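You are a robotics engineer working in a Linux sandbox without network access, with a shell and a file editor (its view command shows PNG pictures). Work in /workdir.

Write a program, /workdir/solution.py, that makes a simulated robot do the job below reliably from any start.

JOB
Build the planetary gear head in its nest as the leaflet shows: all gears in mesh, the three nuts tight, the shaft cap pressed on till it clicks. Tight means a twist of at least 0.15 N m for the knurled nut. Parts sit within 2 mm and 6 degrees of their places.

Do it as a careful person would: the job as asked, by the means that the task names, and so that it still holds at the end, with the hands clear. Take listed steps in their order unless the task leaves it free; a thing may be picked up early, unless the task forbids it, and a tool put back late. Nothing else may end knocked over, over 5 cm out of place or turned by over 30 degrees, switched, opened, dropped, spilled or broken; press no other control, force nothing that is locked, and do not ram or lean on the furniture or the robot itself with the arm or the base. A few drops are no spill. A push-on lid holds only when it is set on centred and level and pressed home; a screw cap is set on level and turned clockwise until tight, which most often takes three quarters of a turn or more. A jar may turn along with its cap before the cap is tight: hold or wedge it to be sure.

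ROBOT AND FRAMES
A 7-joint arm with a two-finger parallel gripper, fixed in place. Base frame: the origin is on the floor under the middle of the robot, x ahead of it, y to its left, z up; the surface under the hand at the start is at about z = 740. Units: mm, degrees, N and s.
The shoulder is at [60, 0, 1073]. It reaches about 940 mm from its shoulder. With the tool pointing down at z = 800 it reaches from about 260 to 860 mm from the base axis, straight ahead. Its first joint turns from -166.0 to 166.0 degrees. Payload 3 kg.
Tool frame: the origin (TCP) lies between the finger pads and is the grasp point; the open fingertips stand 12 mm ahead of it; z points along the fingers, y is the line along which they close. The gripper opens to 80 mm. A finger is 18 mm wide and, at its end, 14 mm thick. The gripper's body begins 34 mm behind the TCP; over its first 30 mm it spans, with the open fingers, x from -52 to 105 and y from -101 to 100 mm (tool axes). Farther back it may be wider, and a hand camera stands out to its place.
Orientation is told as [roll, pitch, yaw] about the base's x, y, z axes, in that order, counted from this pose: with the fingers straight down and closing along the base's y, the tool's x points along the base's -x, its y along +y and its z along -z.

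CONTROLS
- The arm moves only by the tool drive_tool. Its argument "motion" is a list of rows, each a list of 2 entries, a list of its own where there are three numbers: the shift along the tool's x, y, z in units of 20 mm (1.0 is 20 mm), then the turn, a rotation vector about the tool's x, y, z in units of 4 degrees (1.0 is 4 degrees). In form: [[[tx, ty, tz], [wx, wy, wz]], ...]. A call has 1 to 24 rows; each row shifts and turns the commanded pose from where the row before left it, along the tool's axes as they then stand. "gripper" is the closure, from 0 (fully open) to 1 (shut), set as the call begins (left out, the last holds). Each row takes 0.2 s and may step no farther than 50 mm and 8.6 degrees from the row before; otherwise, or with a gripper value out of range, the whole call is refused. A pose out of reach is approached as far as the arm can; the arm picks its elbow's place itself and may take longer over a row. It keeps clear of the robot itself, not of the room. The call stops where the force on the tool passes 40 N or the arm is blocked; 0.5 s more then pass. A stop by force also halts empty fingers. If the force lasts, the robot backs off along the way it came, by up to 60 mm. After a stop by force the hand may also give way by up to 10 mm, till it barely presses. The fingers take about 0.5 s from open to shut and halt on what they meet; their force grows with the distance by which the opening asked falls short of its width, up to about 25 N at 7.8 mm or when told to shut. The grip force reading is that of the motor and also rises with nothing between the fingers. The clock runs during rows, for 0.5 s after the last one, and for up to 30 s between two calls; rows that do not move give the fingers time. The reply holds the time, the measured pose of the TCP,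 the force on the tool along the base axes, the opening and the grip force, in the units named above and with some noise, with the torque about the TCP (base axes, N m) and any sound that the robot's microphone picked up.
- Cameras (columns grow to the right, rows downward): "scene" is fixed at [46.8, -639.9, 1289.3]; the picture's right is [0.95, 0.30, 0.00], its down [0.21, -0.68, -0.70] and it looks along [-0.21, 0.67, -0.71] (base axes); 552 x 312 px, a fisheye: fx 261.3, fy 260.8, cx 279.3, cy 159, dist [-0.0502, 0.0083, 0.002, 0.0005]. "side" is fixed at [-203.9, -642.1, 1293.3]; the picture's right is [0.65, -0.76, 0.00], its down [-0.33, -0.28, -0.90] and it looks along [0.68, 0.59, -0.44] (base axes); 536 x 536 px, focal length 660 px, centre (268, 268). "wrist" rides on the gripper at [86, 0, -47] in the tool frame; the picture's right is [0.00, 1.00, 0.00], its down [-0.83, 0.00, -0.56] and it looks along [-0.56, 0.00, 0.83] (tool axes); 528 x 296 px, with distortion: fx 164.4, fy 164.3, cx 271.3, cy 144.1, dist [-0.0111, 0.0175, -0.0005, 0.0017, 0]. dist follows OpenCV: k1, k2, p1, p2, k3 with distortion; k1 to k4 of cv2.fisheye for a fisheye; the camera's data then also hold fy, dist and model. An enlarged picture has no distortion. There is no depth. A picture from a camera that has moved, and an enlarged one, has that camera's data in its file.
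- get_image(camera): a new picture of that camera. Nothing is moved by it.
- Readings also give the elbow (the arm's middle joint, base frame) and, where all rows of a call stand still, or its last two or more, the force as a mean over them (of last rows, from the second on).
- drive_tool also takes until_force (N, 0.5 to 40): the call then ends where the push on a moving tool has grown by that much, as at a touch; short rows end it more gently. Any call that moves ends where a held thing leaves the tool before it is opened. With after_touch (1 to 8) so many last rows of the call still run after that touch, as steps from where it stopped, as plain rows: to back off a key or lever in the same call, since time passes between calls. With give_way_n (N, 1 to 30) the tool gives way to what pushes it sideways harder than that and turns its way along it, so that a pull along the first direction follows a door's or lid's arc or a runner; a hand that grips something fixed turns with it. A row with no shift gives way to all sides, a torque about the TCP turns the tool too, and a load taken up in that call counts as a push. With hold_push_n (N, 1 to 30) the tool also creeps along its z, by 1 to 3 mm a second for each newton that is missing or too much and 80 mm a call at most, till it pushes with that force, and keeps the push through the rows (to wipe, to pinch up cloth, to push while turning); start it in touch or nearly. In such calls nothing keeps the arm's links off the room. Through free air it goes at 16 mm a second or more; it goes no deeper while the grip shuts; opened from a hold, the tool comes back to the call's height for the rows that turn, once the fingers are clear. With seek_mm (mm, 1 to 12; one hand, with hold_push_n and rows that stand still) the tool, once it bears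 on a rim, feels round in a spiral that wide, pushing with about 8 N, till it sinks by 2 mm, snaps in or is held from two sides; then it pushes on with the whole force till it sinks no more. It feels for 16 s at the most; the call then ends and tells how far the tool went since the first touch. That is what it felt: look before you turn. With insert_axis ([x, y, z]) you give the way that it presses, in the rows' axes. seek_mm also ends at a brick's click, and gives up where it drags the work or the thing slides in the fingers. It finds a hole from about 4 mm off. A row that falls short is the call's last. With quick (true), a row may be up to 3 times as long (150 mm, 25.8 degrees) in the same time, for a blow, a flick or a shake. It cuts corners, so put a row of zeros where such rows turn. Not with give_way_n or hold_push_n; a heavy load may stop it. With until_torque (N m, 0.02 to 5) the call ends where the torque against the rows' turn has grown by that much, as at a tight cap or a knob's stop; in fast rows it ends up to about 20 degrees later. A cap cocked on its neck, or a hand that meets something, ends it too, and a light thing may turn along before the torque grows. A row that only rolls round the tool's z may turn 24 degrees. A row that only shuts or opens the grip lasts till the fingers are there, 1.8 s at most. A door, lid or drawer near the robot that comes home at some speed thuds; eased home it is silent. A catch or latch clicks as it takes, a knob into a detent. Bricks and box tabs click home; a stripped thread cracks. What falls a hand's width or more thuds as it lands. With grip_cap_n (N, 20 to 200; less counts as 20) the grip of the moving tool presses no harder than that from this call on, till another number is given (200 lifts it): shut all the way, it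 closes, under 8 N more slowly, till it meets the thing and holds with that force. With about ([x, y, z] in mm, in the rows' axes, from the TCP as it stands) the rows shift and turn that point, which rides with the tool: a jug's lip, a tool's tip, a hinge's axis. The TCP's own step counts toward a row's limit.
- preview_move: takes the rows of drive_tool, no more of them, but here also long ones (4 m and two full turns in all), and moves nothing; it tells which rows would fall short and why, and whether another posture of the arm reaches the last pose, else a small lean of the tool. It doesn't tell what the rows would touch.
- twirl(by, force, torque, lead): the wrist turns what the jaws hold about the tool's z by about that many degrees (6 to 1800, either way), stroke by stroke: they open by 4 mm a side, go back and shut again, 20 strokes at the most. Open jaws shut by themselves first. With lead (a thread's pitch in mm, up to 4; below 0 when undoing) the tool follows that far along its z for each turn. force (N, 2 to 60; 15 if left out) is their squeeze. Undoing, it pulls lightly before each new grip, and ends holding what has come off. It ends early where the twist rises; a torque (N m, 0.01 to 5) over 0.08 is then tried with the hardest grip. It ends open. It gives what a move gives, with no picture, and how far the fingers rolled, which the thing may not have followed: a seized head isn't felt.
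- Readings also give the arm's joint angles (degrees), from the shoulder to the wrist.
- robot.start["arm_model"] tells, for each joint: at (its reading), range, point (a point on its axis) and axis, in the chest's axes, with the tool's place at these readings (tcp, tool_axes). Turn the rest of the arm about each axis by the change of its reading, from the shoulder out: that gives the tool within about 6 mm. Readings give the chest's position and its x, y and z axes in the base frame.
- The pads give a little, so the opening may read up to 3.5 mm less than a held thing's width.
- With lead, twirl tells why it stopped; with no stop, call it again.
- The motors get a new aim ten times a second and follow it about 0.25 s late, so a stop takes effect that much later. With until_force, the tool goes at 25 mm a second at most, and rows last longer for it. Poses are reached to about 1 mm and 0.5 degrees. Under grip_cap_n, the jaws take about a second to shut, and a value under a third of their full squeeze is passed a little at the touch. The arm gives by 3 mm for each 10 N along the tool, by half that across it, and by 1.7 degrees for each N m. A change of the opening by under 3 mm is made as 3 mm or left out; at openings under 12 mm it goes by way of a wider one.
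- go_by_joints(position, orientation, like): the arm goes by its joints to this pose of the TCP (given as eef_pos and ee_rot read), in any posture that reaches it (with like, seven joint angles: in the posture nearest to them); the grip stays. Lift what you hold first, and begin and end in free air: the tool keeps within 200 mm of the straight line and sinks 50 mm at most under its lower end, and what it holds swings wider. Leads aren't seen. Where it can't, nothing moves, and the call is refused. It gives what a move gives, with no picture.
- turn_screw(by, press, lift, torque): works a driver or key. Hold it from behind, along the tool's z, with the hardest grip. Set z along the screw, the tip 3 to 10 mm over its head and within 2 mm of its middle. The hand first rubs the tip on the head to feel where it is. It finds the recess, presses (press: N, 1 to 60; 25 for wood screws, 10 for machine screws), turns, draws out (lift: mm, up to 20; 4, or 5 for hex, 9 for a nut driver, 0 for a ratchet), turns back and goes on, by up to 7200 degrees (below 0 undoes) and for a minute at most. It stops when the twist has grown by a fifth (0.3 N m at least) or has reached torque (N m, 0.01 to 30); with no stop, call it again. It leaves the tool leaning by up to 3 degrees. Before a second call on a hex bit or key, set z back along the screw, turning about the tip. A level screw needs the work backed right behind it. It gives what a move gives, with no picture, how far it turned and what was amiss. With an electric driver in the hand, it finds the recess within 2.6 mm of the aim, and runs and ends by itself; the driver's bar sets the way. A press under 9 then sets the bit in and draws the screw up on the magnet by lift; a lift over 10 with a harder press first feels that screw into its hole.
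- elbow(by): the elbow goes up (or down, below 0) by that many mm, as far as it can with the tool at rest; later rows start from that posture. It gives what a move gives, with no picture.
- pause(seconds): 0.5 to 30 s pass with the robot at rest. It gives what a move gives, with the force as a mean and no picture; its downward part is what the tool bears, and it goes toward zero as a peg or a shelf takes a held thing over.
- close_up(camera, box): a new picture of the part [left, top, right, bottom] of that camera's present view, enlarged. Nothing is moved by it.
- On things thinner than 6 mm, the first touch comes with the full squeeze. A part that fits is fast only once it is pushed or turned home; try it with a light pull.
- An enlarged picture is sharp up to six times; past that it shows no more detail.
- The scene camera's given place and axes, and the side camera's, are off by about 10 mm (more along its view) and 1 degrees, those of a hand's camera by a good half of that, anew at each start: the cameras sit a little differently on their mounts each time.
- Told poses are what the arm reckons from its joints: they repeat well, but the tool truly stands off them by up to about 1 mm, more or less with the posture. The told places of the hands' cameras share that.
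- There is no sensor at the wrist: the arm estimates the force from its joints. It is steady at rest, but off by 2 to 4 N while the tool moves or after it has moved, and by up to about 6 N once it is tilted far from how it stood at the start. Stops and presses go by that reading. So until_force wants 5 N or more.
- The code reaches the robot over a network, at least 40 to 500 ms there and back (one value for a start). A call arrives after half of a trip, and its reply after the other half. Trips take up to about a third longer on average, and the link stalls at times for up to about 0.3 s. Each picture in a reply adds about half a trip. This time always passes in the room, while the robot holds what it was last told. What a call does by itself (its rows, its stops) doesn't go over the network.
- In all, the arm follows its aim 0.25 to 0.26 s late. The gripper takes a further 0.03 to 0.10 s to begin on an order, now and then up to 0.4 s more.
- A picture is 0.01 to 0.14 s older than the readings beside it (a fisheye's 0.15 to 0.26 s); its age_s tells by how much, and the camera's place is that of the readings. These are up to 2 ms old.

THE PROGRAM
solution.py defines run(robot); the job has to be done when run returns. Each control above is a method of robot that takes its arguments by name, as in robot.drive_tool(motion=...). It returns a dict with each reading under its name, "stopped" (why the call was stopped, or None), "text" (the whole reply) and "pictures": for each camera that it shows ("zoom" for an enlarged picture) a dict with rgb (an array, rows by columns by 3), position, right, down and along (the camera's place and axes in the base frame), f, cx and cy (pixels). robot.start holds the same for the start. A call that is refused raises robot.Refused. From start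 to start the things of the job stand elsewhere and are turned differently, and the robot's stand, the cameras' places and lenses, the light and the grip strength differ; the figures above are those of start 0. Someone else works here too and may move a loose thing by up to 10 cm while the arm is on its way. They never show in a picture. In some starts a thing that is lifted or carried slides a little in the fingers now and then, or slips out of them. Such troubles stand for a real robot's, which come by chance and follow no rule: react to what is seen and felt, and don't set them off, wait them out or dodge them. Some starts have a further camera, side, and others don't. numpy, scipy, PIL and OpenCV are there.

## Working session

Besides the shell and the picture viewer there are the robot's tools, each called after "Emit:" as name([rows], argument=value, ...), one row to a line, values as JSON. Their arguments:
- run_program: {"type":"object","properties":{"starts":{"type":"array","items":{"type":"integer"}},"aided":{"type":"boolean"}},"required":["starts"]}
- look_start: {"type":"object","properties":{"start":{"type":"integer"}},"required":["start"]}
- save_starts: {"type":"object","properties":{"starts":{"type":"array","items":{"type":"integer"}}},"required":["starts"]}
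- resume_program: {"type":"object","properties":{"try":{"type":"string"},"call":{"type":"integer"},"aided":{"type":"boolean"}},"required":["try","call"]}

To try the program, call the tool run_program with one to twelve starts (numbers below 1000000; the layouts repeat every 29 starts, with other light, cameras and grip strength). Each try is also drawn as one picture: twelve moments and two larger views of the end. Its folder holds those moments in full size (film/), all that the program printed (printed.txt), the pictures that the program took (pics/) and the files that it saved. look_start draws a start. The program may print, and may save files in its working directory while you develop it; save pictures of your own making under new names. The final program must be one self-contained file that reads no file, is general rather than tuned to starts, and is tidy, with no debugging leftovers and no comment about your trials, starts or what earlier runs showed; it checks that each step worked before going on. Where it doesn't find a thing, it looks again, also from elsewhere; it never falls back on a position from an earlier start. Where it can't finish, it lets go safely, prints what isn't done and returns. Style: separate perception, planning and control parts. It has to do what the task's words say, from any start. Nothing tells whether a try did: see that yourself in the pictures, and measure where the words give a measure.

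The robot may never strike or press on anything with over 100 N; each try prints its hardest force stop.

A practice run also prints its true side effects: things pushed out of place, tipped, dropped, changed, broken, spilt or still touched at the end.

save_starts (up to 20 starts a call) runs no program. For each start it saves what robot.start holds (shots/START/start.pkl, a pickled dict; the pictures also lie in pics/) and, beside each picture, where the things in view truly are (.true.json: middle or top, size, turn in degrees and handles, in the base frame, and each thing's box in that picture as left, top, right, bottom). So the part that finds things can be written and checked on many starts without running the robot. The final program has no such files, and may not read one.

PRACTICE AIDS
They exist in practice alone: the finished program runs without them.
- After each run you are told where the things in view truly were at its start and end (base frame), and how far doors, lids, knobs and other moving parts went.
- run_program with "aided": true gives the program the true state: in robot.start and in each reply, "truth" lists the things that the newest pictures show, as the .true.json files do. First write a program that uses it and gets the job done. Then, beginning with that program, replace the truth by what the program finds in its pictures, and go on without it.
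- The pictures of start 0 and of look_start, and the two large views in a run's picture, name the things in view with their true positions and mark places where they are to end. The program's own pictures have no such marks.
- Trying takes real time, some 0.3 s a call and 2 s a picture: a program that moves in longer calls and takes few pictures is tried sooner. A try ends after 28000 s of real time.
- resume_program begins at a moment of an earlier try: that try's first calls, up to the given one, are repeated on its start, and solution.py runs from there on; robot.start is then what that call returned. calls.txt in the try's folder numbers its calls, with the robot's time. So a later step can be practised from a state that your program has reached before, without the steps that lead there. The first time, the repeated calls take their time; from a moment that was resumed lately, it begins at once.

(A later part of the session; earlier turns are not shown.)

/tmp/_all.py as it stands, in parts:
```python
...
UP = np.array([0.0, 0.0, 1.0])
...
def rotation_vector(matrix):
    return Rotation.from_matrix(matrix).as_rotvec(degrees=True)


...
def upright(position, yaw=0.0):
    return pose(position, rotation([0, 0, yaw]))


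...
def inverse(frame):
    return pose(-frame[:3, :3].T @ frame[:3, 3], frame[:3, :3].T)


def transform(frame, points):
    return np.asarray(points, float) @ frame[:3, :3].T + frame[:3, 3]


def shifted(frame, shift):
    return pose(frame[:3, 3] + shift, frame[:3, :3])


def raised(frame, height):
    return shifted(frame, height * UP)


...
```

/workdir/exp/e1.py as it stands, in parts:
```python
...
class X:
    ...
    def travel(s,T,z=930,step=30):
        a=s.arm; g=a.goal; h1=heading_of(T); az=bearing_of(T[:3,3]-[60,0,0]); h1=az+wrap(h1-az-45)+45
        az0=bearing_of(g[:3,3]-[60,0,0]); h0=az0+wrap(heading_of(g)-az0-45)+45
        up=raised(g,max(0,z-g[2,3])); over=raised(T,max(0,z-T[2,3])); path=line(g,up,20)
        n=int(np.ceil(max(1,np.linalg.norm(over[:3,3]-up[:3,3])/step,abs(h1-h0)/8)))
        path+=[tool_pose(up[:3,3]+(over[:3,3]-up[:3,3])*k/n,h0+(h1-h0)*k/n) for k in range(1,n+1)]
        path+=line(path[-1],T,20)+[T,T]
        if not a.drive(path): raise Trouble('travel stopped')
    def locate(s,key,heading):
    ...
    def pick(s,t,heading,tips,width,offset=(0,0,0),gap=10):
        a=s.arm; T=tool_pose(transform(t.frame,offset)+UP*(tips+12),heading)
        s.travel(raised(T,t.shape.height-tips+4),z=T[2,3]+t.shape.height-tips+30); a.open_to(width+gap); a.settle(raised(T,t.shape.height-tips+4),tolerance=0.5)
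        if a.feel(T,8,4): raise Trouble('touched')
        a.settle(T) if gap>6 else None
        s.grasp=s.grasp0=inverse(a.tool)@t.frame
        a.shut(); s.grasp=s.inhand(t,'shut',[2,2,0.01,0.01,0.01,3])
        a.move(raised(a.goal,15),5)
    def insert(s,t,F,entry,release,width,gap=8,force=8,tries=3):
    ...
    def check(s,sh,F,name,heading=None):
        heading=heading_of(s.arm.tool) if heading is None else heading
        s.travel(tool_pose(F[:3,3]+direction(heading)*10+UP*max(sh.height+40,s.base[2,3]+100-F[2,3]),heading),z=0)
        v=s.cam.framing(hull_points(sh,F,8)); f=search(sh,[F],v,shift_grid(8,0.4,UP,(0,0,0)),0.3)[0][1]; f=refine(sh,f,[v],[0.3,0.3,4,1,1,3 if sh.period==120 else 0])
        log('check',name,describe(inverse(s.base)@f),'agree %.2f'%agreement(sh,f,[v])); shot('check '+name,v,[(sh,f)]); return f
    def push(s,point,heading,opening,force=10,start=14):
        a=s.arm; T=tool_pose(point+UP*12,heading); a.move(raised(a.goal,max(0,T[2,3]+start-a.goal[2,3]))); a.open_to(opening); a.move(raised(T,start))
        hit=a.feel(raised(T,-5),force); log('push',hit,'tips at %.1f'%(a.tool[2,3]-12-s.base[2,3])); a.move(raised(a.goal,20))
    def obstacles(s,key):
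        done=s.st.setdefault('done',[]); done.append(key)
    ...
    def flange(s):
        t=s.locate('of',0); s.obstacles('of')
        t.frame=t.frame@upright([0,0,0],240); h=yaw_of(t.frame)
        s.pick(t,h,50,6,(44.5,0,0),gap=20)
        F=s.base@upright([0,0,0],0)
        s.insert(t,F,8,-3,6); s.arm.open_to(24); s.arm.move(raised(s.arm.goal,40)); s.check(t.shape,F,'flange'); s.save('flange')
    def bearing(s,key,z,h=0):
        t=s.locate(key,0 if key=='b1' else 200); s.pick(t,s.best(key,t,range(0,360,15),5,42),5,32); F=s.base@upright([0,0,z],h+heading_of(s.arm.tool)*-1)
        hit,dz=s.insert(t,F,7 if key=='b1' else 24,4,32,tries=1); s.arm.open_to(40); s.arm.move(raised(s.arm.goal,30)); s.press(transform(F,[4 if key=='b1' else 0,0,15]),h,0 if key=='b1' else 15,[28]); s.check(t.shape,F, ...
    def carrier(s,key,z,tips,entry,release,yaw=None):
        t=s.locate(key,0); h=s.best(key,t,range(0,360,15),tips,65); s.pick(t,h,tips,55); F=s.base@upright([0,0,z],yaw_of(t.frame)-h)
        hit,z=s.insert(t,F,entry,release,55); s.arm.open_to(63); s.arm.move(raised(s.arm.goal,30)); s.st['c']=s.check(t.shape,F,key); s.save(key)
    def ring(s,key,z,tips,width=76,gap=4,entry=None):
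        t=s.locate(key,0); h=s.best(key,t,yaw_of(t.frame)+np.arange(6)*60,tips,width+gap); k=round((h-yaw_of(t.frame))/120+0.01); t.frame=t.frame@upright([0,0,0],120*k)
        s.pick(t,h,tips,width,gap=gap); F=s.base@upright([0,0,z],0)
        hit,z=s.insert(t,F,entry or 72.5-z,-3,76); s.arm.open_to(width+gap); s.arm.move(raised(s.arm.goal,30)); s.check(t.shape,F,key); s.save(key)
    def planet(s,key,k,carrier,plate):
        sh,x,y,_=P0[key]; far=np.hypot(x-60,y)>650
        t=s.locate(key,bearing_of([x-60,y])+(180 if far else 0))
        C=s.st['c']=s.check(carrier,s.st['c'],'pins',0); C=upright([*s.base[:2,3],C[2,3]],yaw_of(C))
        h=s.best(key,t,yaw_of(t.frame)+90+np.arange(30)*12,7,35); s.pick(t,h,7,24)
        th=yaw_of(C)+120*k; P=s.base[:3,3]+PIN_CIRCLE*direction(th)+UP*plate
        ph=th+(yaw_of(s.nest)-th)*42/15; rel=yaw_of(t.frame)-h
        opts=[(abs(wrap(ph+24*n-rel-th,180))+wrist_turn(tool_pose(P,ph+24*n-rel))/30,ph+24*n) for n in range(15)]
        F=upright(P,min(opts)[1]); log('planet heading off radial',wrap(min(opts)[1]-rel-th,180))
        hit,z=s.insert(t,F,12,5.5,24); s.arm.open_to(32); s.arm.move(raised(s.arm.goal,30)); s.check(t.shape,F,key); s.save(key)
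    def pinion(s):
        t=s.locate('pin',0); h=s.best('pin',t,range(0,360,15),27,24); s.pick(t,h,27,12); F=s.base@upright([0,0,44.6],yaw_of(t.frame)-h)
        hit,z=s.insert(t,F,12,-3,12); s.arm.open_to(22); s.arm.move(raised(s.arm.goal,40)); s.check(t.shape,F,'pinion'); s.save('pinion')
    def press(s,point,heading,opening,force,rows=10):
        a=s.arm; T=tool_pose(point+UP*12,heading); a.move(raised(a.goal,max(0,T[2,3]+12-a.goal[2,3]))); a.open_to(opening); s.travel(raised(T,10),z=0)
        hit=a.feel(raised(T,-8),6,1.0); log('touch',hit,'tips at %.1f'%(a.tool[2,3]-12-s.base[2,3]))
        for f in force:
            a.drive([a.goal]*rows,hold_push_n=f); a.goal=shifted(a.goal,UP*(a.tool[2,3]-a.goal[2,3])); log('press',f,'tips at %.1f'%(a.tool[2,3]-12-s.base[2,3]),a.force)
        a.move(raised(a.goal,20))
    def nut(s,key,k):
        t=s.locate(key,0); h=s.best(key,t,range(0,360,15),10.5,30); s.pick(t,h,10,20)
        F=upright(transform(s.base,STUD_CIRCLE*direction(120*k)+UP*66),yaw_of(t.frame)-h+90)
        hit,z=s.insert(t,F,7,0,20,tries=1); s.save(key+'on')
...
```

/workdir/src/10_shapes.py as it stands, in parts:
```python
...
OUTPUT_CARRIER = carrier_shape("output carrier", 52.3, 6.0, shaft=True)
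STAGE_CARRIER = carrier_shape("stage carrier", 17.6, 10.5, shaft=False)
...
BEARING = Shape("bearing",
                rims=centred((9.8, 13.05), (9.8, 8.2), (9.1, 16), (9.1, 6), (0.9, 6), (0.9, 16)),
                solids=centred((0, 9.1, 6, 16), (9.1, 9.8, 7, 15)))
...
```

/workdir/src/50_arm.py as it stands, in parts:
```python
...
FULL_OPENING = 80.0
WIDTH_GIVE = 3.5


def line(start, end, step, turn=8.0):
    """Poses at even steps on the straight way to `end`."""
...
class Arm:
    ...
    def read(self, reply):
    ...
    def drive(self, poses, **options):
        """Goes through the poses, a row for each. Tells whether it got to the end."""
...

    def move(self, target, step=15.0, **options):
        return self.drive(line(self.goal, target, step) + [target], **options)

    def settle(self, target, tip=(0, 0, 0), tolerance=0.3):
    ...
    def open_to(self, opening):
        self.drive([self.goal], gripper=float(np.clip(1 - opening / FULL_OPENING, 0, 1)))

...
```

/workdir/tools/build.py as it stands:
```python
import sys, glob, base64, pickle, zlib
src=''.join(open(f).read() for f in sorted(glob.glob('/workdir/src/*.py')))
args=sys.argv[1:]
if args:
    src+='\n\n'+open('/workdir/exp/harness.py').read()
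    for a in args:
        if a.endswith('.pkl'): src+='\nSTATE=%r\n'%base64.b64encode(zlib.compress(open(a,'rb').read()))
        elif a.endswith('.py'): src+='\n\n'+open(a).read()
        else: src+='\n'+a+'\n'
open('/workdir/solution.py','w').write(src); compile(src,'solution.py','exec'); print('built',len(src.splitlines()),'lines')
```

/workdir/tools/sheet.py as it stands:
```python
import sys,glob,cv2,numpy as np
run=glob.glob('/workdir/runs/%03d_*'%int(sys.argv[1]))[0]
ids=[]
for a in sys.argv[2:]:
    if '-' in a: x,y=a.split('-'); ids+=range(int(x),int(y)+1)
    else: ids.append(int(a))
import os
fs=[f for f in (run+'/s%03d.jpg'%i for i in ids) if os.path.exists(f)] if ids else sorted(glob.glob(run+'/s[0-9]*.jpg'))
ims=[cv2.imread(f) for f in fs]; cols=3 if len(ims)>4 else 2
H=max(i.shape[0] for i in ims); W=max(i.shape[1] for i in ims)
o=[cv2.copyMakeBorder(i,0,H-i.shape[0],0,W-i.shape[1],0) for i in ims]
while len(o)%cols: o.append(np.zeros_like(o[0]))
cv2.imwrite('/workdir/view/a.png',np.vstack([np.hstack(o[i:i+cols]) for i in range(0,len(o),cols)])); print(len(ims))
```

Emit:
run_program(starts=[0])

```text
start 0: the program ran to its end; ended at 135 s after 89 calls; force stops 0; side effects: none; picture: runs/014_start0/film.png
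truly, at the start (base frame, mm): output flange middle [599.0, 150.0, 776.0], turned -176.0 degrees; gear head bearing middle [608.0, 494.0, 745.0], turned -171.0 degrees; gear head bearing middle [346.0, 146.0, 745.0], turned -129.0 degrees; output carrier middle [467.0, -22.0, 772.0], turned -102.0 degrees; stage carrier middle [379.0, -74.0, 755.0], turned 158.0 degrees; tall ring gear middle [485.0, 233.0, 755.0], turned 85.0 degrees; short ring gear middle [583.0, -66.0, 749.0], turned 8.0 degrees; steel planet gear middle [382.0, 332.0, 746.0], turned 1.0 degrees; steel planet gear middle [553.0, 569.0, 746.0], turned 71.0 degrees; steel planet gear middle [659.0, 409.0, 746.0], turned -26.0 degrees; nylon planet gear middle [490.0, -404.0, 746.0], turned 29.0 degrees; nylon planet gear middle [600.0, 57.0, 746.0], turned -104.0 degrees; nylon planet gear middle [301.0, -256.0, 746.0], turned -103.0 degrees; input pinion middle [450.0, -201.0, 763.0], turned 115.0 degrees; input flange middle [592.0, -289.0, 749.0], turned -148.0 degrees; knurled nut middle [285.0, -182.0, 748.0], turned 165.0 degrees
truly, at the end (base frame, mm): output flange middle [457.0, 106.0, 810.0], turned 120.0 degrees; gear head bearing middle [608.0, 494.0, 745.0], turned -171.0 degrees; gear head bearing middle [461.0, 100.0, 790.0], turned -159.0 degrees; output carrier middle [458.0, 130.0, 801.0], turned -150.0 degrees; stage carrier middle [379.0, -74.0, 755.0], turned 158.0 degrees; tall ring gear middle [485.0, 233.0, 755.0], turned 85.0 degrees; short ring gear middle [583.0, -66.0, 749.0], turned 8.0 degrees; steel planet gear middle [382.0, 332.0, 746.0], turned 1.0 degrees; steel planet gear middle [553.0, 569.0, 746.0], turned 71.0 degrees; steel planet gear middle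 [659.0, 409.0, 746.0], turned -26.0 degrees; nylon planet gear middle [490.0, -404.0, 746.0], turned 29.0 degrees; nylon planet gear middle [600.0, 57.0, 746.0], turned -104.0 degrees; nylon planet gear middle [301.0, -256.0, 746.0], turned -103.0 degrees; input pinion middle [450.0, -201.0, 763.0], turned 115.0 degrees; input flange middle [592.0, -289.0, 749.0], turned -148.0 degrees; knurled nut middle [285.0, -182.0, 748.0], turned 165.0 degrees
```

```bash
cd /workdir; grep  'insert hit\|^check\|hover\|press\|touch\|saved\|twirl\|Trace\|Error' runs/014_start0/out.txt | grep -v shot | cut -c1-130; tail -12 runs/014_start0/out.txt | cut -c1-500
```

```text
inhand hover [43.71 -0.3  61.55] turn [0.07 0.   0.11] planned [44.46 -0.45 61.76] agree 0.70 phase 0.0
insert hit False [0.59 0.18 0.17] yaw -0.1 tilt 0.1
check flange [0.52 0.12 0.34] yaw -0.0 tilt 0.2 agree 0.68
== saved flange call 22
inhand hover [ 0.36 -0.27 16.98] turn [0.03 0.63 0.  ] planned [-0.03 -0.13 16.92] agree 0.64 phase 0.0
insert hit True [-0.46 0.23 5.62] yaw 0.2 tilt 0.0
touch True tips at 27.0
press 28 tips at 21.8 [-3.94 -2.37 23.65]
check bearing [0.08 0.35 11.76] yaw -30.0 tilt 0.2 agree 0.73
== saved b1 call 52
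inhand hover [-0.36  0.4  64.18] turn [ 0.19 -0.14 -0.24] planned [-0.24  0.23 57.3 ] agree 0.13 phase 0.0
insert hit True [-0.12 0.14 43.82] yaw 0.1 tilt 0.1
insert hit True [-0.42 0.24 44.02] yaw 0.1 tilt 0.2
insert hit True [-0.61 0.46 44.12] yaw 0.1 tilt 0.1
check oc [-0.12 -0.03 -20.21] yaw -87.0 tilt 0.1 agree 0.09
== saved oc call 84
Traceback (most recent call last):
<run_path>.Trouble: touched
         ~~~~~^^^
  File "solution.py", line 868, in STEPS
    x.flange(); x.bearing('b1',11); x.carrier('oc',22.3-47.3,45,46,0); x.ring('tall',8,18)
                                                                       ~~~~~~^^^^^^^^^^^^^
  File "solution.py", line 833, in ring
    s.pick(t,h,tips,width,gap=gap); F=s.base@upright([0,0,z],0)
    ~~~~~~^^^^^^^^^^^^^^^^^^^^^^^^
  File "solution.py", line 788, in pick
    if a.feel(T,8,4): raise Trouble('touched')
                      ^^^^^^^^^^^^^^^^^^^^^^^^
<run_path>.Trouble: touched
```

```bash
cd /workdir; sed -n '/saved b1/,$p' runs/014_start0/out.txt | cut -c1-150 | head -60; python3 tools/sheet.py 14 11-16
```

```text
== saved b1 call 52
    .53 drive n13  t81 [526.0 -22.9 870.4] [0.0 0.0 0.0] F[1 -1 0] w0.0 g20 J7=2 
located oc [468.28 -23.24 739.90] yaw -42.4 tilt 0.0 score 0.51 agree 0.68
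  shot 11 loc oc
best (11.880309376260906, 45)
    .55 drive n11  t84 [467.9 -22.5 809.8] [-0.1 0.0 45.2] F[1 0 1] w0.0 g20 J7=-34 
   #56 drive n1 gripp=0.188 t86 [467.9 -22.4 809.9] [-0.1 0.0 45.2] F[1 -1 0] w65.3 g0 J7=-34 
    .57 drive n6  t87 [467.9 -22.3 810.2] [-0.1 0.0 45.2] F[0 1 0] w65.3 g0 J7=-34 
    .58 drive n6  t89 [468.0 -23.4 814.8] [-0.1 0.0 45.2] F[-1 0 0] w65.3 g0 J7=-35 
    .59 drive n6  t91 [468.5 -23.9 817.7] [-0.1 0.0 45.2] F[-1 -1 0] w65.3 g0 J7=-36 
    .60 drive n6  t92 [467.6 -23.1 818.6] [-0.1 0.0 45.2] F[2 -2 -1] w65.3 g0 J7=-36 
    .61 drive n6  t94 [469.0 -23.3 819.1] [-0.1 0.0 45.2] F[1 -1 0] w65.3 g0 J7=-36 
    .62 drive n6  t96 [467.9 -23.1 819.3] [-0.1 0.0 45.2] F[2 0 0] w65.3 g0 J7=-36 
   #63 drive n6 until=8 t98 [467.9 -23.2 796.7] [-0.1 0.0 45.2] F[0 1 3] w65.3 g0 J7=-32 
    .64 drive n6  t100 [467.8 -23.2 796.7] [-0.1 0.0 45.2] F[-1 -1 -1] w65.3 g0 J7=-32 
    .65 drive n6  t101 [467.8 -23.5 797.2] [-0.1 0.0 45.2] F[2 1 -1] w65.3 g0 J7=-32 
    .66 drive n6  t103 [468.4 -22.8 797.1] [-0.1 0.0 45.2] F[-1 0 -3] w65.3 g0 J7=-32 
    .67 drive n6  t105 [468.2 -23.5 797.2] [-0.1 0.0 45.2] F[0 -2 0] w65.3 g0 J7=-32 
   #68 drive n1 gripp=1 t106 [468.1 -23.7 798.7] [-0.4 -0.1 45.2] F[0 -2 3] w7.3 g24 J7=-32 
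inhand shut [-0.26  0.65 57.3 ] turn [-0.   -0.   -0.75] planned [-0.24  0.23 57.3 ] agree 0.09 phase 0.0
  shot 12 shut
    .70 drive n4  t107 [467.6 -23.8 812.2] [-0.2 0.0 45.2] F[1 1 -5] w5.5 g25 J7=-35 
    .71 drive n18  t112 [460.3 97.8 859.9] [-0.3 0.1 -0.5] F[1 -1 -1] w5.5 g26 J7=20 
inhand hover [-0.36  0.4  64.18] turn [ 0.19 -0.14 -0.24] planned [-0.24  0.23 57.3 ] agree 0.13 phase 0.0
  shot 13 hover
    .73 drive n6  t114 [460.8 98.5 861.4] [0.2 0.3 0.0] F[-1 -1 -2] w5.5 g25 J7=18 
   #74 drive n24 until=8 t115 [461.1 98.6 857.0] [0.2 0.2 0.0] F[0 -1 1] w5.5 g25 J7=20 stopped in row 6: the force on the tool changed by as much as 
insert hit True [-0.12 0.14 43.82] yaw 0.1 tilt 0.1
    .75 drive n2  t116 [461.1 98.6 858.0] [0.2 0.3 0.0] F[-1 0 -2] w5.5 g25 J7=19 
   #76 drive n24 until=10 t118 [461.3 98.9 857.2] [0.2 0.3 0.0] F[0 -1 -1] w5.5 g26 J7=20 stopped in row 4: the force on the tool changed by as much a
insert hit True [-0.42 0.24 44.02] yaw 0.1 tilt 0.2
    .77 drive n2  t118 [461.0 98.9 857.7] [0.2 0.3 0.0] F[1 -1 -4] w5.5 g25 J7=19 
   #78 drive n24 until=12 t120 [461.4 99.1 857.3] [0.2 0.2 0.0] F[1 -1 -1] w5.5 g25 J7=20 stopped in row 4: the force on the tool changed by as much a
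insert hit True [-0.61 0.46 44.12] yaw 0.1 tilt 0.1
    .79 drive n2  t121 [461.4 99.2 857.6] [0.2 0.3 0.0] F[2 -1 -1] w5.5 g25 J7=19 
inhand inserted [ 0.    0.18 64.5 ] turn [ 0.25  0.32 -0.38] planned [-0.24  0.23 57.3 ] agree 0.15 phase 0.0
  shot 14 inserted
   #81 drive n1 gripp=0.213 t122 [461.6 99.2 857.7] [0.2 0.2 0.0] F[2 -1 0] w62.6 g0 J7=20 
    .82 drive n3  t123 [461.4 99.3 887.7] [0.2 0.2 0.0] F[2 -2 -3] w62.6 g0 J7=9 
    .83 drive n5  t125 [471.1 99.4 873.8] [0.2 -0.2 0.0] F[-1 -2 0] w62.6 g0 J7=16 
check oc [-0.12 -0.03 -20.21] yaw -87.0 tilt 0.1 agree 0.09
  shot 15 check oc
== saved oc call 84
    .85 drive n15  t128 [543.8 224.9 845.6] [0.0 0.0 0.0] F[1 -2 1] w62.6 g0 J7=47 
located tall [486.10 224.83 739.63] yaw 85.4 tilt 0.0 score 0.49 agree 0.64
  shot 16 loc tall
best (11.175980804813559, np.float64(85.36052146544398))
    .87 drive n16  t132 [486.2 224.6 786.7] [0.1 -0.1 85.5] F[0 -1 0] w62.6 g0 J7=-18 
   #88 drive n1 gripp=0 t133 [486.2 224.6 786.7] [0.1 -0.1 85.5] F[0 -1 -1] w80.0 g0 J7=-18 
   #89 drive n5 until=8 t135 [485.4 224.3 779.8] [0.2 0.3 85.5] F[2 0 0] w80.0 g0 J7=-18 stopped in row 4: the force on the tool changed by as much as
Traceback (most recent call last):
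  File "solution.py", line 864, in run
    try: STEPS(x)
         ~~~~~^^^
  File "solution.py", line 868, in STEPS
    x.flange(); x.bearing('b1',11); x.carrier('oc',22.3-47.3,45,46,0); x.ring('tall',8,18)
                                                                       ~~~~~~^^^^^^^^^^^^^
  File "solution.py", line 833, in ring
    s.pick(t,h,tips,width,gap=gap); F=s.base@upright([0,0,z],0)
    ~~~~~~^^^^^^^^^^^^^^^^^^^^^^^^
6
```

View /workdir/view/a.png

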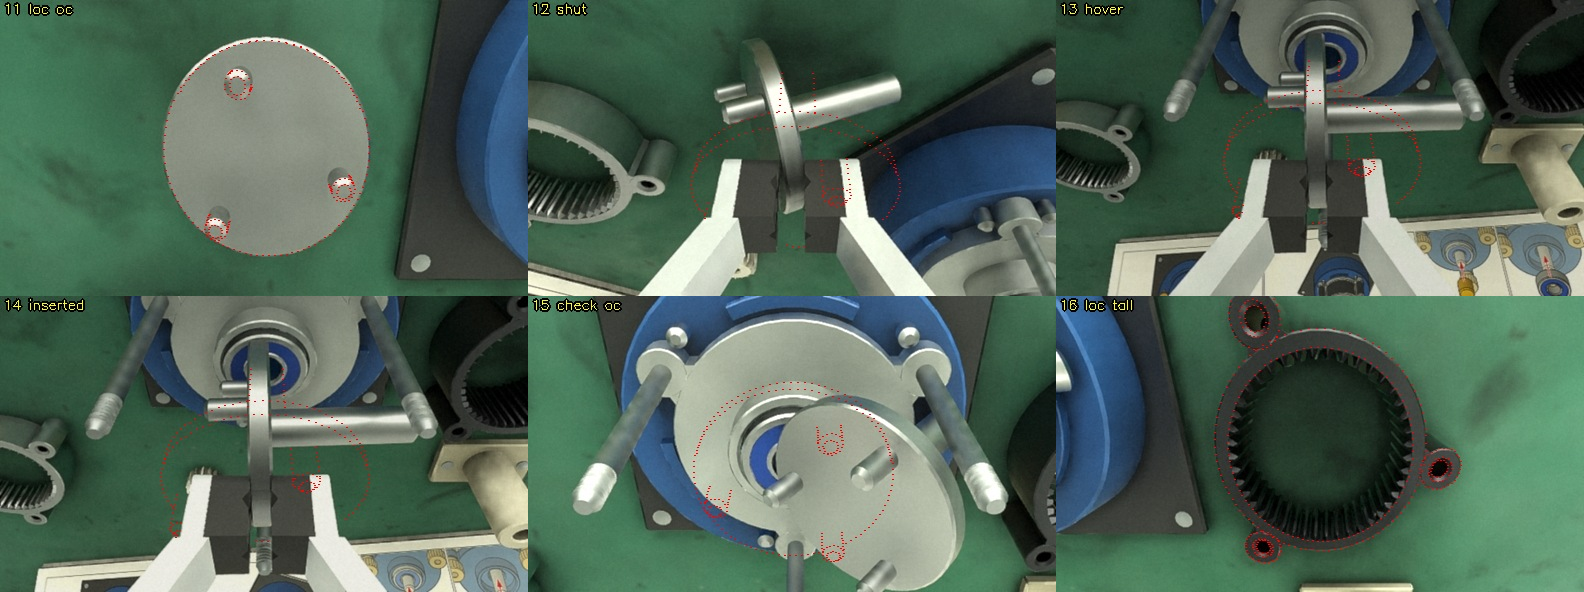

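```bash
cd /workdir; python3 - <<'EOF'
s=open('/workdir/src/50_arm.py').read()
s=s.replace('''    def move(self, target, step=15.0, **options):
        return self.drive(line(self.goal, target, step) + [target], **options)
''','''    def follow(self, poses, **options):
        """Goes through free air and comes to rest. Tells whether it got there."""
        end = poses[-1]
        for _ in range(2):
            if not self.drive(poses + [end], **options):
                return False
            miss = inverse(end) @ self.tool
            if np.linalg.norm(miss[:3, 3]) < 2.0 and np.linalg.norm(rotation_vector(miss[:3, :3])) < 0.7:
                break
            self.goal = self.tool
            poses = line(self.goal, end, 5.0)
        return True

    def move(self, target, step=15.0, **options):
        return self.follow(line(self.goal, target, step), **options)

    def press(self, force, seconds):
        """Pushes along the fingers; the hand has to be in touch already."""
        start = self.goal
        self.read(self.robot.drive_tool(motion=[[[0, 0, 0], [0, 0, 0]]] * int(seconds * 5), hold_push_n=force))
        depth = (self.tool[:3, 3] - start[:3, 3]) @ start[:3, 2] + GIVE_PER_NEWTON * max(self.force[2], 0)
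        self.goal = self.tool if self.stopped else shifted(start, depth * start[:3, 2])
''').replace("WIDTH_GIVE = 3.5","WIDTH_GIVE = 3.5\nGIVE_PER_NEWTON = 0.3")
open('/workdir/src/50_arm.py','w').write(s)
s=open('/workdir/exp/e1.py').read()
s=s.replace("a.drive([a.goal]*rows,hold_push_n=f); a.goal=shifted(a.goal,UP*(a.tool[2,3]-a.goal[2,3]));","a.press(f,2.5);")
s=s.replace("path+=line(path[-1],T,20)+[T,T]\n        if not a.drive(path)","path+=line(path[-1],T,20)+[T]\n        if not a.follow(path)")
s=s.replace("s.travel(raised(T,t.shape.height-tips+4),z=T[2,3]+t.shape.height-tips+30); a.open_to(width+gap);","a.open_to(width+gap); s.travel(raised(T,t.shape.height-tips+4),z=T[2,3]+t.shape.height-tips+30);")
s=s.replace("        a.move(raised(a.goal,20))\n    def nut","        a.move(raised(a.goal,30))\n    def nut")
open('/workdir/exp/e1.py','w').write(s)
EOF
cat > exp/e2.py <<'EOF'
def STEPS(x):
    x.flange(); x.bearing('b1',11); x.carrier('oc',22.3-47.3,45,46,0); x.ring('tall',8,18)
    for k in range(3): x.planet('s%d'%(k+1),k,OUTPUT_CARRIER,27.3)
    x.carrier('sc',27.3,12,12,0); x.ring('short',39,6)
    for k in range(3): x.planet('n%d'%(k+1),k,STAGE_CARRIER,44.9)
    x.pinion(); x.ring('iff',58,9,40,10,34); x.nut('nut3',0)
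    for k in range(2): x.arm.read(x.robot.twirl(by=1800,lead=1.0,torque=0.25,force=20))
EOF
python3 tools/build.py exp/e1.py exp/e2.py
```

```text
built 895 lines
```

Emit:
run_program(starts=[0])

```text
start 0: the program ran to its end; ended at 201 s after 121 calls; force stops 0; side effects: none; picture: runs/015_start0/film.png
truly, at the start (base frame, mm): output flange middle [599.0, 150.0, 776.0], turned -176.0 degrees; gear head bearing middle [608.0, 494.0, 745.0], turned -171.0 degrees; gear head bearing middle [346.0, 146.0, 745.0], turned -129.0 degrees; output carrier middle [467.0, -22.0, 772.0], turned -102.0 degrees; stage carrier middle [379.0, -74.0, 755.0], turned 158.0 degrees; tall ring gear middle [485.0, 233.0, 755.0], turned 85.0 degrees; short ring gear middle [583.0, -66.0, 749.0], turned 8.0 degrees; steel planet gear middle [382.0, 332.0, 746.0], turned 1.0 degrees; steel planet gear middle [553.0, 569.0, 746.0], turned 71.0 degrees; steel planet gear middle [659.0, 409.0, 746.0], turned -26.0 degrees; nylon planet gear middle [490.0, -404.0, 746.0], turned 29.0 degrees; nylon planet gear middle [600.0, 57.0, 746.0], turned -104.0 degrees; nylon planet gear middle [301.0, -256.0, 746.0], turned -103.0 degrees; input pinion middle [450.0, -201.0, 763.0], turned 115.0 degrees; input flange middle [592.0, -289.0, 749.0], turned -148.0 degrees; knurled nut middle [285.0, -182.0, 748.0], turned 165.0 degrees
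truly, at the end (base frame, mm): output flange middle [457.0, 106.0, 810.0], turned 120.0 degrees; gear head bearing middle [608.0, 494.0, 745.0], turned -171.0 degrees; gear head bearing middle [461.0, 100.0, 793.0], turned -160.0 degrees; output carrier middle [461.0, 100.0, 784.0], turned -147.0 degrees; stage carrier middle [379.0, -74.0, 755.0], turned 158.0 degrees; tall ring gear middle [468.0, 100.0, 797.0], turned 0.0 degrees; short ring gear middle [583.0, -66.0, 749.0], turned 8.0 degrees; steel planet gear middle [448.0, 178.0, 749.0], turned -174.0 degrees; steel planet gear middle [553.0, 569.0, 746.0], turned 71.0 degrees; steel planet gear middle [659.0, 409.0, 746.0], turned -26.0 degrees; nylon planet gear middle [490.0, -404.0, 746.0], turned 29.0 degrees; nylon planet gear middle [600.0, 57.0, 746.0], turned -104.0 degrees; nylon planet gear middle [301.0, -256.0, 746.0], turned -103.0 degrees; input pinion middle [450.0, -201.0, 763.0], turned 115.0 degrees; input flange middle [592.0, -289.0, 749.0], turned -148.0 degrees; knurled nut middle [285.0, -182.0, 748.0], turned 165.0 degrees
```

```bash
cd /workdir; grep  'insert hit\|^check\|hover\|press\|touch\|saved\|Trace\|Error' runs/015_start0/out.txt | grep -v 'shot\|pins' | cut -c1-120; tail -8 runs/015_start0/out.txt | cut -c1-700
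```

```text
inhand hover [43.95 -0.04 60.79] turn [ 0.07 -0.26  0.32] planned [44.97  0.21 61.38] agree 0.65 phase 0.0
insert hit True [0.02 0.02 0.87] yaw -0.1 tilt 0.3
check flange [0.25 0.01 0.38] yaw 0.2 tilt 0.1 agree 0.70
== saved flange call 23
inhand hover [-0.02 -0.18 16.84] turn [-0.05  0.23 -0.  ] planned [ 0.1  -0.16 17.39] agree 0.70 phase 0.0
insert hit False [0.58 0.41 5.76] yaw -0.2 tilt 0.2
touch True tips at 27.2
press 28 tips at 27.0 [-7.6  -0.4  26.27]
check bearing [0.16 0.02 16.64] yaw -30.0 tilt 0.1 agree 0.90
== saved b1 call 51
inhand hover [ 2.31 -0.54 61.03] turn [ 0.14  0.79 -1.03] planned [ 0.38  0.14 56.58] agree 0.62 phase 0.0
insert hit True [0.20 -0.00 4.45] yaw -0.1 tilt 0.3
insert hit True [0.29 0.00 3.54] yaw -0.1 tilt 0.2
insert hit True [0.29 0.00 3.44] yaw -0.1 tilt 0.2
check oc [-1.04 -0.13 -20.67] yaw -86.9 tilt 1.4 agree 0.50
== saved oc call 82
inhand hover [-0.55 -0.49 30.09] turn [0.01 0.18 0.03] planned [ 0.13 -0.23 29.85] agree 0.60 phase 0.0
insert hit True [0.50 -0.13 -1.09] yaw 0.0 tilt 0.1
check tall [0.46 -0.30 7.26] yaw 0.0 tilt 0.1 agree 0.58
== saved tall call 105
Traceback (most recent call last):
  File "solution.py", line 816, in insert
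    s.travel(raised(F,entry+8)@inverse(s.grasp)); g=s.inhand(t,'hover',[.3,1,.5,1,1,3])
    ~~~~~~~~^^^^^^^^^^^^^^^^^^^^^^^^^^^^^^^^^^^^
  File "solution.py", line 787, in travel
    if not a.follow(path): raise Trouble('travel stopped')
                           ^^^^^^^^^^^^^^^^^^^^^^^^^^^^^^^
<run_path>.Trouble: travel stopped
```

```bash
cd /workdir; sed -n '/saved flange/,/saved b1/p' runs/015_start0/out.txt | cut -c1-150 | tail -24;  sed -n '/saved tall/,$p' runs/015_start0/out.txt | cut -c1-250 | head -24; python3 tools/sheet.py 15 8-10 13-15 21-23
```

```text
    .35 drive n4  t52 [347.6 145.7 772.3] [-0.1 0.0 30.0] F[2 -1 -3] w30.9 g25 J7=20 
    .36 drive n21  t57 [460.9 99.9 816.9] [-0.2 0.0 -0.3] F[1 -1 1] w30.9 g25 J7=27 
inhand hover [-0.02 -0.18 16.84] turn [-0.05  0.23 -0.  ] planned [ 0.1  -0.16 17.39] agree 0.70 phase 0.0
  shot 8 hover
    .38 drive n6  t59 [461.2 99.7 810.6] [-0.2 0.0 -0.3] F[0 1 1] w30.9 g25 J7=28 
    .39 drive n6  t61 [461.4 99.5 810.8] [-0.2 0.0 -0.3] F[1 -1 1] w30.9 g25 J7=28 
   #40 drive n4 until=8 t62 [461.8 99.4 807.6] [-0.2 0.0 -0.3] F[0 -2 4] w30.9 g25 J7=29 
insert hit False [0.58 0.41 5.76] yaw -0.2 tilt 0.2
inhand inserted [-0.49 -0.32 16.94] turn [ 0.18 -1.74 -0.  ] planned [ 0.1  -0.16 17.39] agree 0.69 phase 0.0
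  shot 9 inserted
   #42 drive n1 gripp=0.5 t64 [461.7 99.5 807.7] [-0.2 0.0 -0.3] F[2 -1 0] w39.9 g0 J7=29 
    .43 drive n3  t65 [461.0 99.7 835.6] [-0.2 0.0 -0.3] F[2 -2 -2] w39.9 g0 J7=22 
    .44 drive n2  t66 [461.0 99.7 835.5] [-0.2 0.0 -0.3] F[2 -2 -2] w39.9 g0 J7=22 
   #45 drive n1 gripp=1 t67 [461.0 99.7 835.5] [-0.2 0.0 -0.3] F[2 -2 -2] w0.0 g20 J7=22 
    .46 drive n5  t69 [464.6 97.0 822.1] [-0.2 0.0 -0.3] F[-1 1 1] w0.0 g19 J7=25 
   #47 drive n18 until=6 t72 [464.5 97.0 813.2] [-0.2 0.0 -0.3] F[1 1 0] w0.0 g20 J7=27 stopped in row 12: the force on the tool changed by as much as
touch True tips at 27.2
   #48 drive n12 hold_=28 t75 [464.4 96.9 813.0] [0.0 -0.5 -0.2] F[-8 0 26] w0.0 g20 J7=27 
press 28 tips at 27.0 [-7.6  -0.4  26.27]
    .49 drive n3  t76 [464.6 96.8 833.9] [0.0 -0.1 -0.2] F[1 -2 -2] w0.0 g19 J7=22 
    .50 drive n6  t78 [470.8 99.0 872.8] [0.0 -0.1 -0.1] F[1 0 -4] w0.0 g20 J7=15 
check bearing [0.16 0.02 16.64] yaw -30.0 tilt 0.1 agree 0.90
  shot 10 check bearing
== saved b1 call 51
== saved tall call 105
    .106 drive n21  t176 [436.7 386.8 826.9] [-0.1 0.0 45.6] F[1 -1 1] w80.0 g0 J7=-26 
located s1 [383.16 331.30 740.05] yaw 0.5 tilt 0.0 score 0.33 agree 0.92
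  shot 21 loc s1
    .108 drive n14  t179 [470.6 99.3 873.9] [0.3 -0.1 0.1] F[0 1 -2] w80.0 g0 J7=-7 
check pins [-1.20 -0.34 -21.41] yaw -86.7 tilt 1.6 agree 0.60
  shot 22 check pins
best (11.995113568358745, np.float64(90.4676392367892))
   #110 drive n1 gripp=0.575 t180 [470.6 99.3 873.9] [0.3 -0.1 0.1] F[0 1 -2] w34.0 g0 J7=-7 
    .111 drive n17  t184 [383.7 331.4 767.5] [0.0 0.2 90.5] F[-1 0 0] w34.0 g0 J7=-78 
    .112 drive n6  t186 [383.5 331.4 767.7] [0.0 0.2 90.5] F[2 1 -1] w34.0 g0 J7=-78 
   #113 drive n3 until=8 t187 [384.1 331.6 758.1] [0.0 0.2 90.5] F[1 -1 0] w34.0 g0 J7=-82 
    .114 drive n6  t189 [383.9 332.0 758.6] [0.0 0.2 90.5] F[0 -2 0] w34.0 g0 J7=-82 
    .115 drive n6  t191 [384.0 331.7 759.4] [0.0 0.2 90.5] F[1 -1 -2] w34.0 g0 J7=-82 
    .116 drive n6  t192 [383.5 331.5 759.1] [0.0 0.2 90.5] F[1 0 0] w34.0 g0 J7=-82 
    .117 drive n6  t194 [383.3 331.3 759.0] [0.0 0.2 90.5] F[2 1 -2] w34.0 g0 J7=-82 
   #118 drive n1 gripp=1 t195 [383.3 331.3 758.9] [0.0 0.2 90.5] F[2 1 -2] w23.5 g24 J7=-82 
inhand shut [ 1.43 -0.32 18.95] turn [0. 0. 0.] planned [-0.07  0.14 18.95] agree 0.92 phase -0.1
  shot 23 shut
    .120 drive n4  t197 [383.5 331.6 774.0] [0.0 0.2 90.5] F[-1 -2 -4] w23.5 g26 J7=-80 
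planet heading off radial -3.2799543222596412
   #121 drive n24  t201 [429.6 181.0 929.7] [0.2 0.1 -16.4] F[0 0 -2] w0.0 g19 J7=58 heard: thud | stopped in row 22: the held thing left the tool; the commanded pose is now the measured one
Traceback (most recent call last):
  File "solution.py", line 885, in run
9
```

View /workdir/view/a.png

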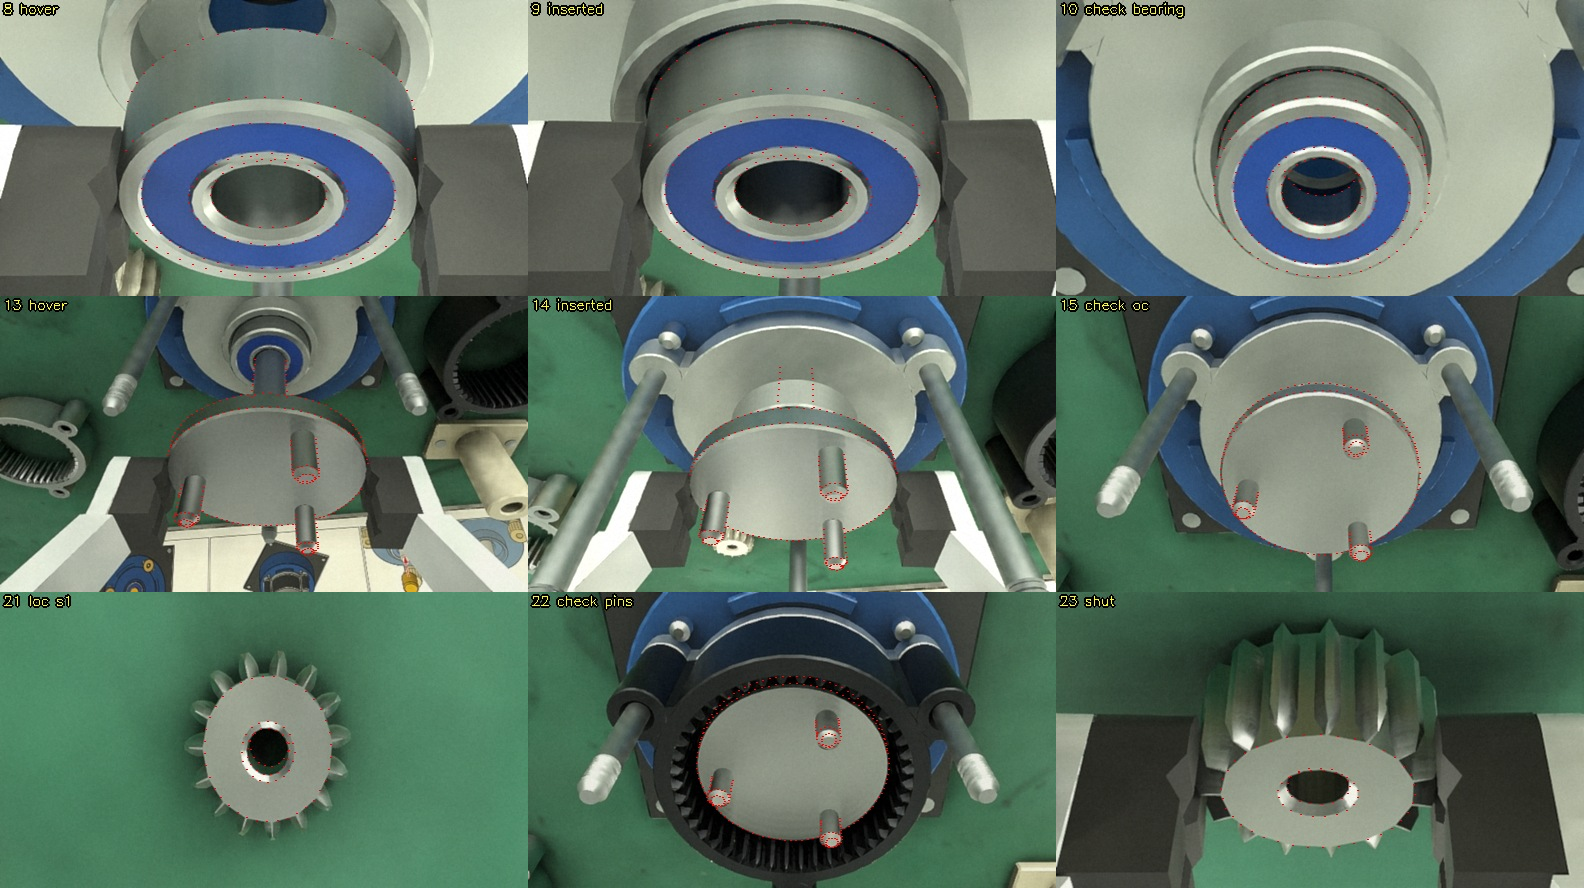

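```bash
cd /workdir; cat > exp/e3.py <<'EOF'
def STEPS(x):
    F=x.base@upright([0,0,11],0)
    x.press(transform(F,[1,0,15]),0,14,(10,15,20,25,30))
    x.check(BEARING,F,'bearing')
EOF
python3 tools/build.py exp/e1.py exp/e3.py runs/015_start0/st_b1.pkl "CALL0=51"
```

```text
built 896 lines
```

Emit:
resume_program(try="015_start0", call=51)

```text
start 0: the program ran to its end; ended at 102 s after 13 calls; force stops 0; side effects: none; picture: runs/016_start0/film.png
truly, at the start (base frame, mm): output flange middle [599.0, 150.0, 776.0], turned -176.0 degrees; gear head bearing middle [608.0, 494.0, 745.0], turned -171.0 degrees; gear head bearing middle [346.0, 146.0, 745.0], turned -129.0 degrees; output carrier middle [467.0, -22.0, 772.0], turned -102.0 degrees; stage carrier middle [379.0, -74.0, 755.0], turned 158.0 degrees; tall ring gear middle [485.0, 233.0, 755.0], turned 85.0 degrees; short ring gear middle [583.0, -66.0, 749.0], turned 8.0 degrees; steel planet gear middle [382.0, 332.0, 746.0], turned 1.0 degrees; steel planet gear middle [553.0, 569.0, 746.0], turned 71.0 degrees; steel planet gear middle [659.0, 409.0, 746.0], turned -26.0 degrees; nylon planet gear middle [490.0, -404.0, 746.0], turned 29.0 degrees; nylon planet gear middle [600.0, 57.0, 746.0], turned -104.0 degrees; nylon planet gear middle [301.0, -256.0, 746.0], turned -103.0 degrees; input pinion middle [450.0, -201.0, 763.0], turned 115.0 degrees; input flange middle [592.0, -289.0, 749.0], turned -148.0 degrees; knurled nut middle [285.0, -182.0, 748.0], turned 165.0 degrees
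truly, at the end (base frame, mm): output flange middle [457.0, 106.0, 810.0], turned 120.0 degrees; gear head bearing middle [608.0, 494.0, 745.0], turned -171.0 degrees; gear head bearing middle [461.0, 100.0, 790.0], turned -160.0 degrees; output carrier middle [467.0, -22.0, 772.0], turned -102.0 degrees; stage carrier middle [379.0, -74.0, 755.0], turned 158.0 degrees; tall ring gear middle [485.0, 233.0, 755.0], turned 85.0 degrees; short ring gear middle [583.0, -66.0, 749.0], turned 8.0 degrees; steel planet gear middle [382.0, 332.0, 746.0], turned 1.0 degrees; steel planet gear middle [553.0, 569.0, 746.0], turned 71.0 degrees; steel planet gear middle [659.0, 409.0, 746.0], turned -26.0 degrees; nylon planet gear middle [490.0, -404.0, 746.0], turned 29.0 degrees; nylon planet gear middle [600.0, 57.0, 746.0], turned -104.0 degrees; nylon planet gear middle [301.0, -256.0, 746.0], turned -103.0 degrees; input pinion middle [450.0, -201.0, 763.0], turned 115.0 degrees; input flange middle [592.0, -289.0, 749.0], turned -148.0 degrees; knurled nut middle [285.0, -182.0, 748.0], turned 165.0 degrees
```

```bash
cd /workdir; cat runs/016*/out.txt | cut -c1-150
```

```text
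    .53 drive n2  t79 [471.0 99.1 872.8] [0.0 -0.1 -0.1] F[1 0 -4] w0.0 g20 J7=15 
   #54 drive n1 gripp=0.825 t80 [471.0 99.1 872.8] [0.0 -0.1 -0.1] F[1 0 -4] w14.1 g0 J7=15 
    .55 drive n6  t82 [462.4 99.1 821.1] [0.0 -0.1 -0.1] F[1 -1 0] w14.1 g0 J7=25 
   #56 drive n18 until=6 t84 [461.9 99.1 812.9] [0.0 -0.1 -0.1] F[0 -1 2] w14.1 g0 J7=27 stopped in row 11: the force on the tool changed by as much a
touch True tips at 26.9
   #57 drive n12 hold_=10 t87 [462.0 99.1 812.8] [0.0 -0.1 -0.1] F[-2 -2 10] w14.1 g0 J7=27 
press 10 tips at 26.8 [-2.15 -1.64  9.74]
   #58 drive n12 hold_=15 t90 [461.9 99.4 811.1] [0.0 -0.1 -0.2] F[-4 -2 14] w14.1 g0 J7=28 
press 15 tips at 25.1 [-3.58 -1.54 14.17]
   #59 drive n12 hold_=20 t93 [462.1 99.2 807.8] [0.0 -0.1 0.0] F[-5 -3 18] w14.1 g0 J7=28 
press 20 tips at 21.8 [-4.94 -2.7  18.11]
   #60 drive n12 hold_=25 t96 [462.1 99.2 807.8] [0.0 -0.2 0.0] F[-7 -3 25] w14.1 g0 J7=28 
press 25 tips at 21.8 [-6.99 -3.14 24.72]
   #61 drive n12 hold_=30 t99 [462.1 99.2 807.8] [0.0 -0.2 0.0] F[-8 -3 30] w14.1 g0 J7=28 
press 30 tips at 21.8 [-8.36 -3.44 29.89]
    .62 drive n3  t100 [462.6 99.3 827.2] [0.0 -0.1 -0.1] F[0 0 -2] w14.1 g0 J7=24 
    .63 drive n6  t102 [471.5 99.1 872.5] [0.0 -0.1 -0.1] F[1 -2 -3] w14.1 g0 J7=15 
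check bearing [0.07 -0.08 11.89] yaw -0.0 tilt 0.4 agree 0.69
  shot 1 check bearing
```

```bash
cd /workdir; python3 - <<'EOF'
s=open('/workdir/exp/e1.py').read()
s=s.replace("s.press(transform(F,[4 if key=='b1' else 0,0,15]),h,0 if key=='b1' else 15,[28])","s.press(F[:3,3]+[1 if key=='b1' else 0,0,15],h,15,[15,28])")
s=s.replace("t,range(0,360,15),5,42),5,32)","t,range(0,360,15),2.5,42),2.5,32)")
s=s.replace("np.arange(30)*12,7,35); s.pick(t,h,7,24)","np.arange(30)*12,4,35); s.pick(t,h,4,24)").replace("s.insert(t,F,12,5.5,24)","s.insert(t,F,12,7,24,tries=2)")
open('/workdir/exp/e1.py','w').write(s)
EOF
sed -i "s/22.3-47.3,45,46,0/22.3-47.3,43,46,0/" exp/e2.py; python3 tools/build.py exp/e1.py exp/e2.py
```

```text
built 895 lines
```

Emit:
run_program(starts=[0])

```text
start 0: the program ran to its end; ended at 505 s after 304 calls; force stops 1, the hardest at 84 N; side effects: none; picture: runs/017_start0/film.png
truly, at the start (base frame, mm): output flange middle [599.0, 150.0, 776.0], turned -176.0 degrees; gear head bearing middle [608.0, 494.0, 745.0], turned -171.0 degrees; gear head bearing middle [346.0, 146.0, 745.0], turned -129.0 degrees; output carrier middle [467.0, -22.0, 772.0], turned -102.0 degrees; stage carrier middle [379.0, -74.0, 755.0], turned 158.0 degrees; tall ring gear middle [485.0, 233.0, 755.0], turned 85.0 degrees; short ring gear middle [583.0, -66.0, 749.0], turned 8.0 degrees; steel planet gear middle [382.0, 332.0, 746.0], turned 1.0 degrees; steel planet gear middle [553.0, 569.0, 746.0], turned 71.0 degrees; steel planet gear middle [659.0, 409.0, 746.0], turned -26.0 degrees; nylon planet gear middle [490.0, -404.0, 746.0], turned 29.0 degrees; nylon planet gear middle [600.0, 57.0, 746.0], turned -104.0 degrees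; nylon planet gear middle [301.0, -256.0, 746.0], turned -103.0 degrees; input pinion middle [450.0, -201.0, 763.0], turned 115.0 degrees; input flange middle [592.0, -289.0, 749.0], turned -148.0 degrees; knurled nut middle [285.0, -182.0, 748.0], turned 165.0 degrees
truly, at the end (base frame, mm): output flange middle [456.0, 106.0, 810.0], turned 120.0 degrees; gear head bearing middle [608.0, 494.0, 745.0], turned -171.0 degrees; gear head bearing middle [460.0, 100.0, 790.0], turned -160.0 degrees; output carrier middle [460.0, 100.0, 781.0], turned -164.0 degrees; stage carrier middle [460.0, 100.0, 816.0], turned 131.0 degrees; tall ring gear middle [467.0, 100.0, 797.0], turned 0.0 degrees; short ring gear middle [467.0, 100.0, 822.0], turned 0.0 degrees; steel planet gear middle [455.0, 80.0, 807.0], turned -6.0 degrees; steel planet gear middle [479.0, 105.0, 807.0], turned -4.0 degrees; steel planet gear middle [445.0, 114.0, 807.0], turned -148.0 degrees; nylon planet gear middle [466.0, 119.0, 825.0], turned 88.0 degrees; nylon planet gear middle [600.0, 57.0, 746.0], turned -104.0 degrees; nylon planet gear middle [453.0, 102.0, 831.0], turned 113.0 degrees; input pinion middle [450.0, -201.0, 763.0], turned 115.0 degrees; input flange middle [592.0, -289.0, 749.0], turned -148.0 degrees; knurled nut middle [285.0, -182.0, 748.0], turned 165.0 degrees
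```

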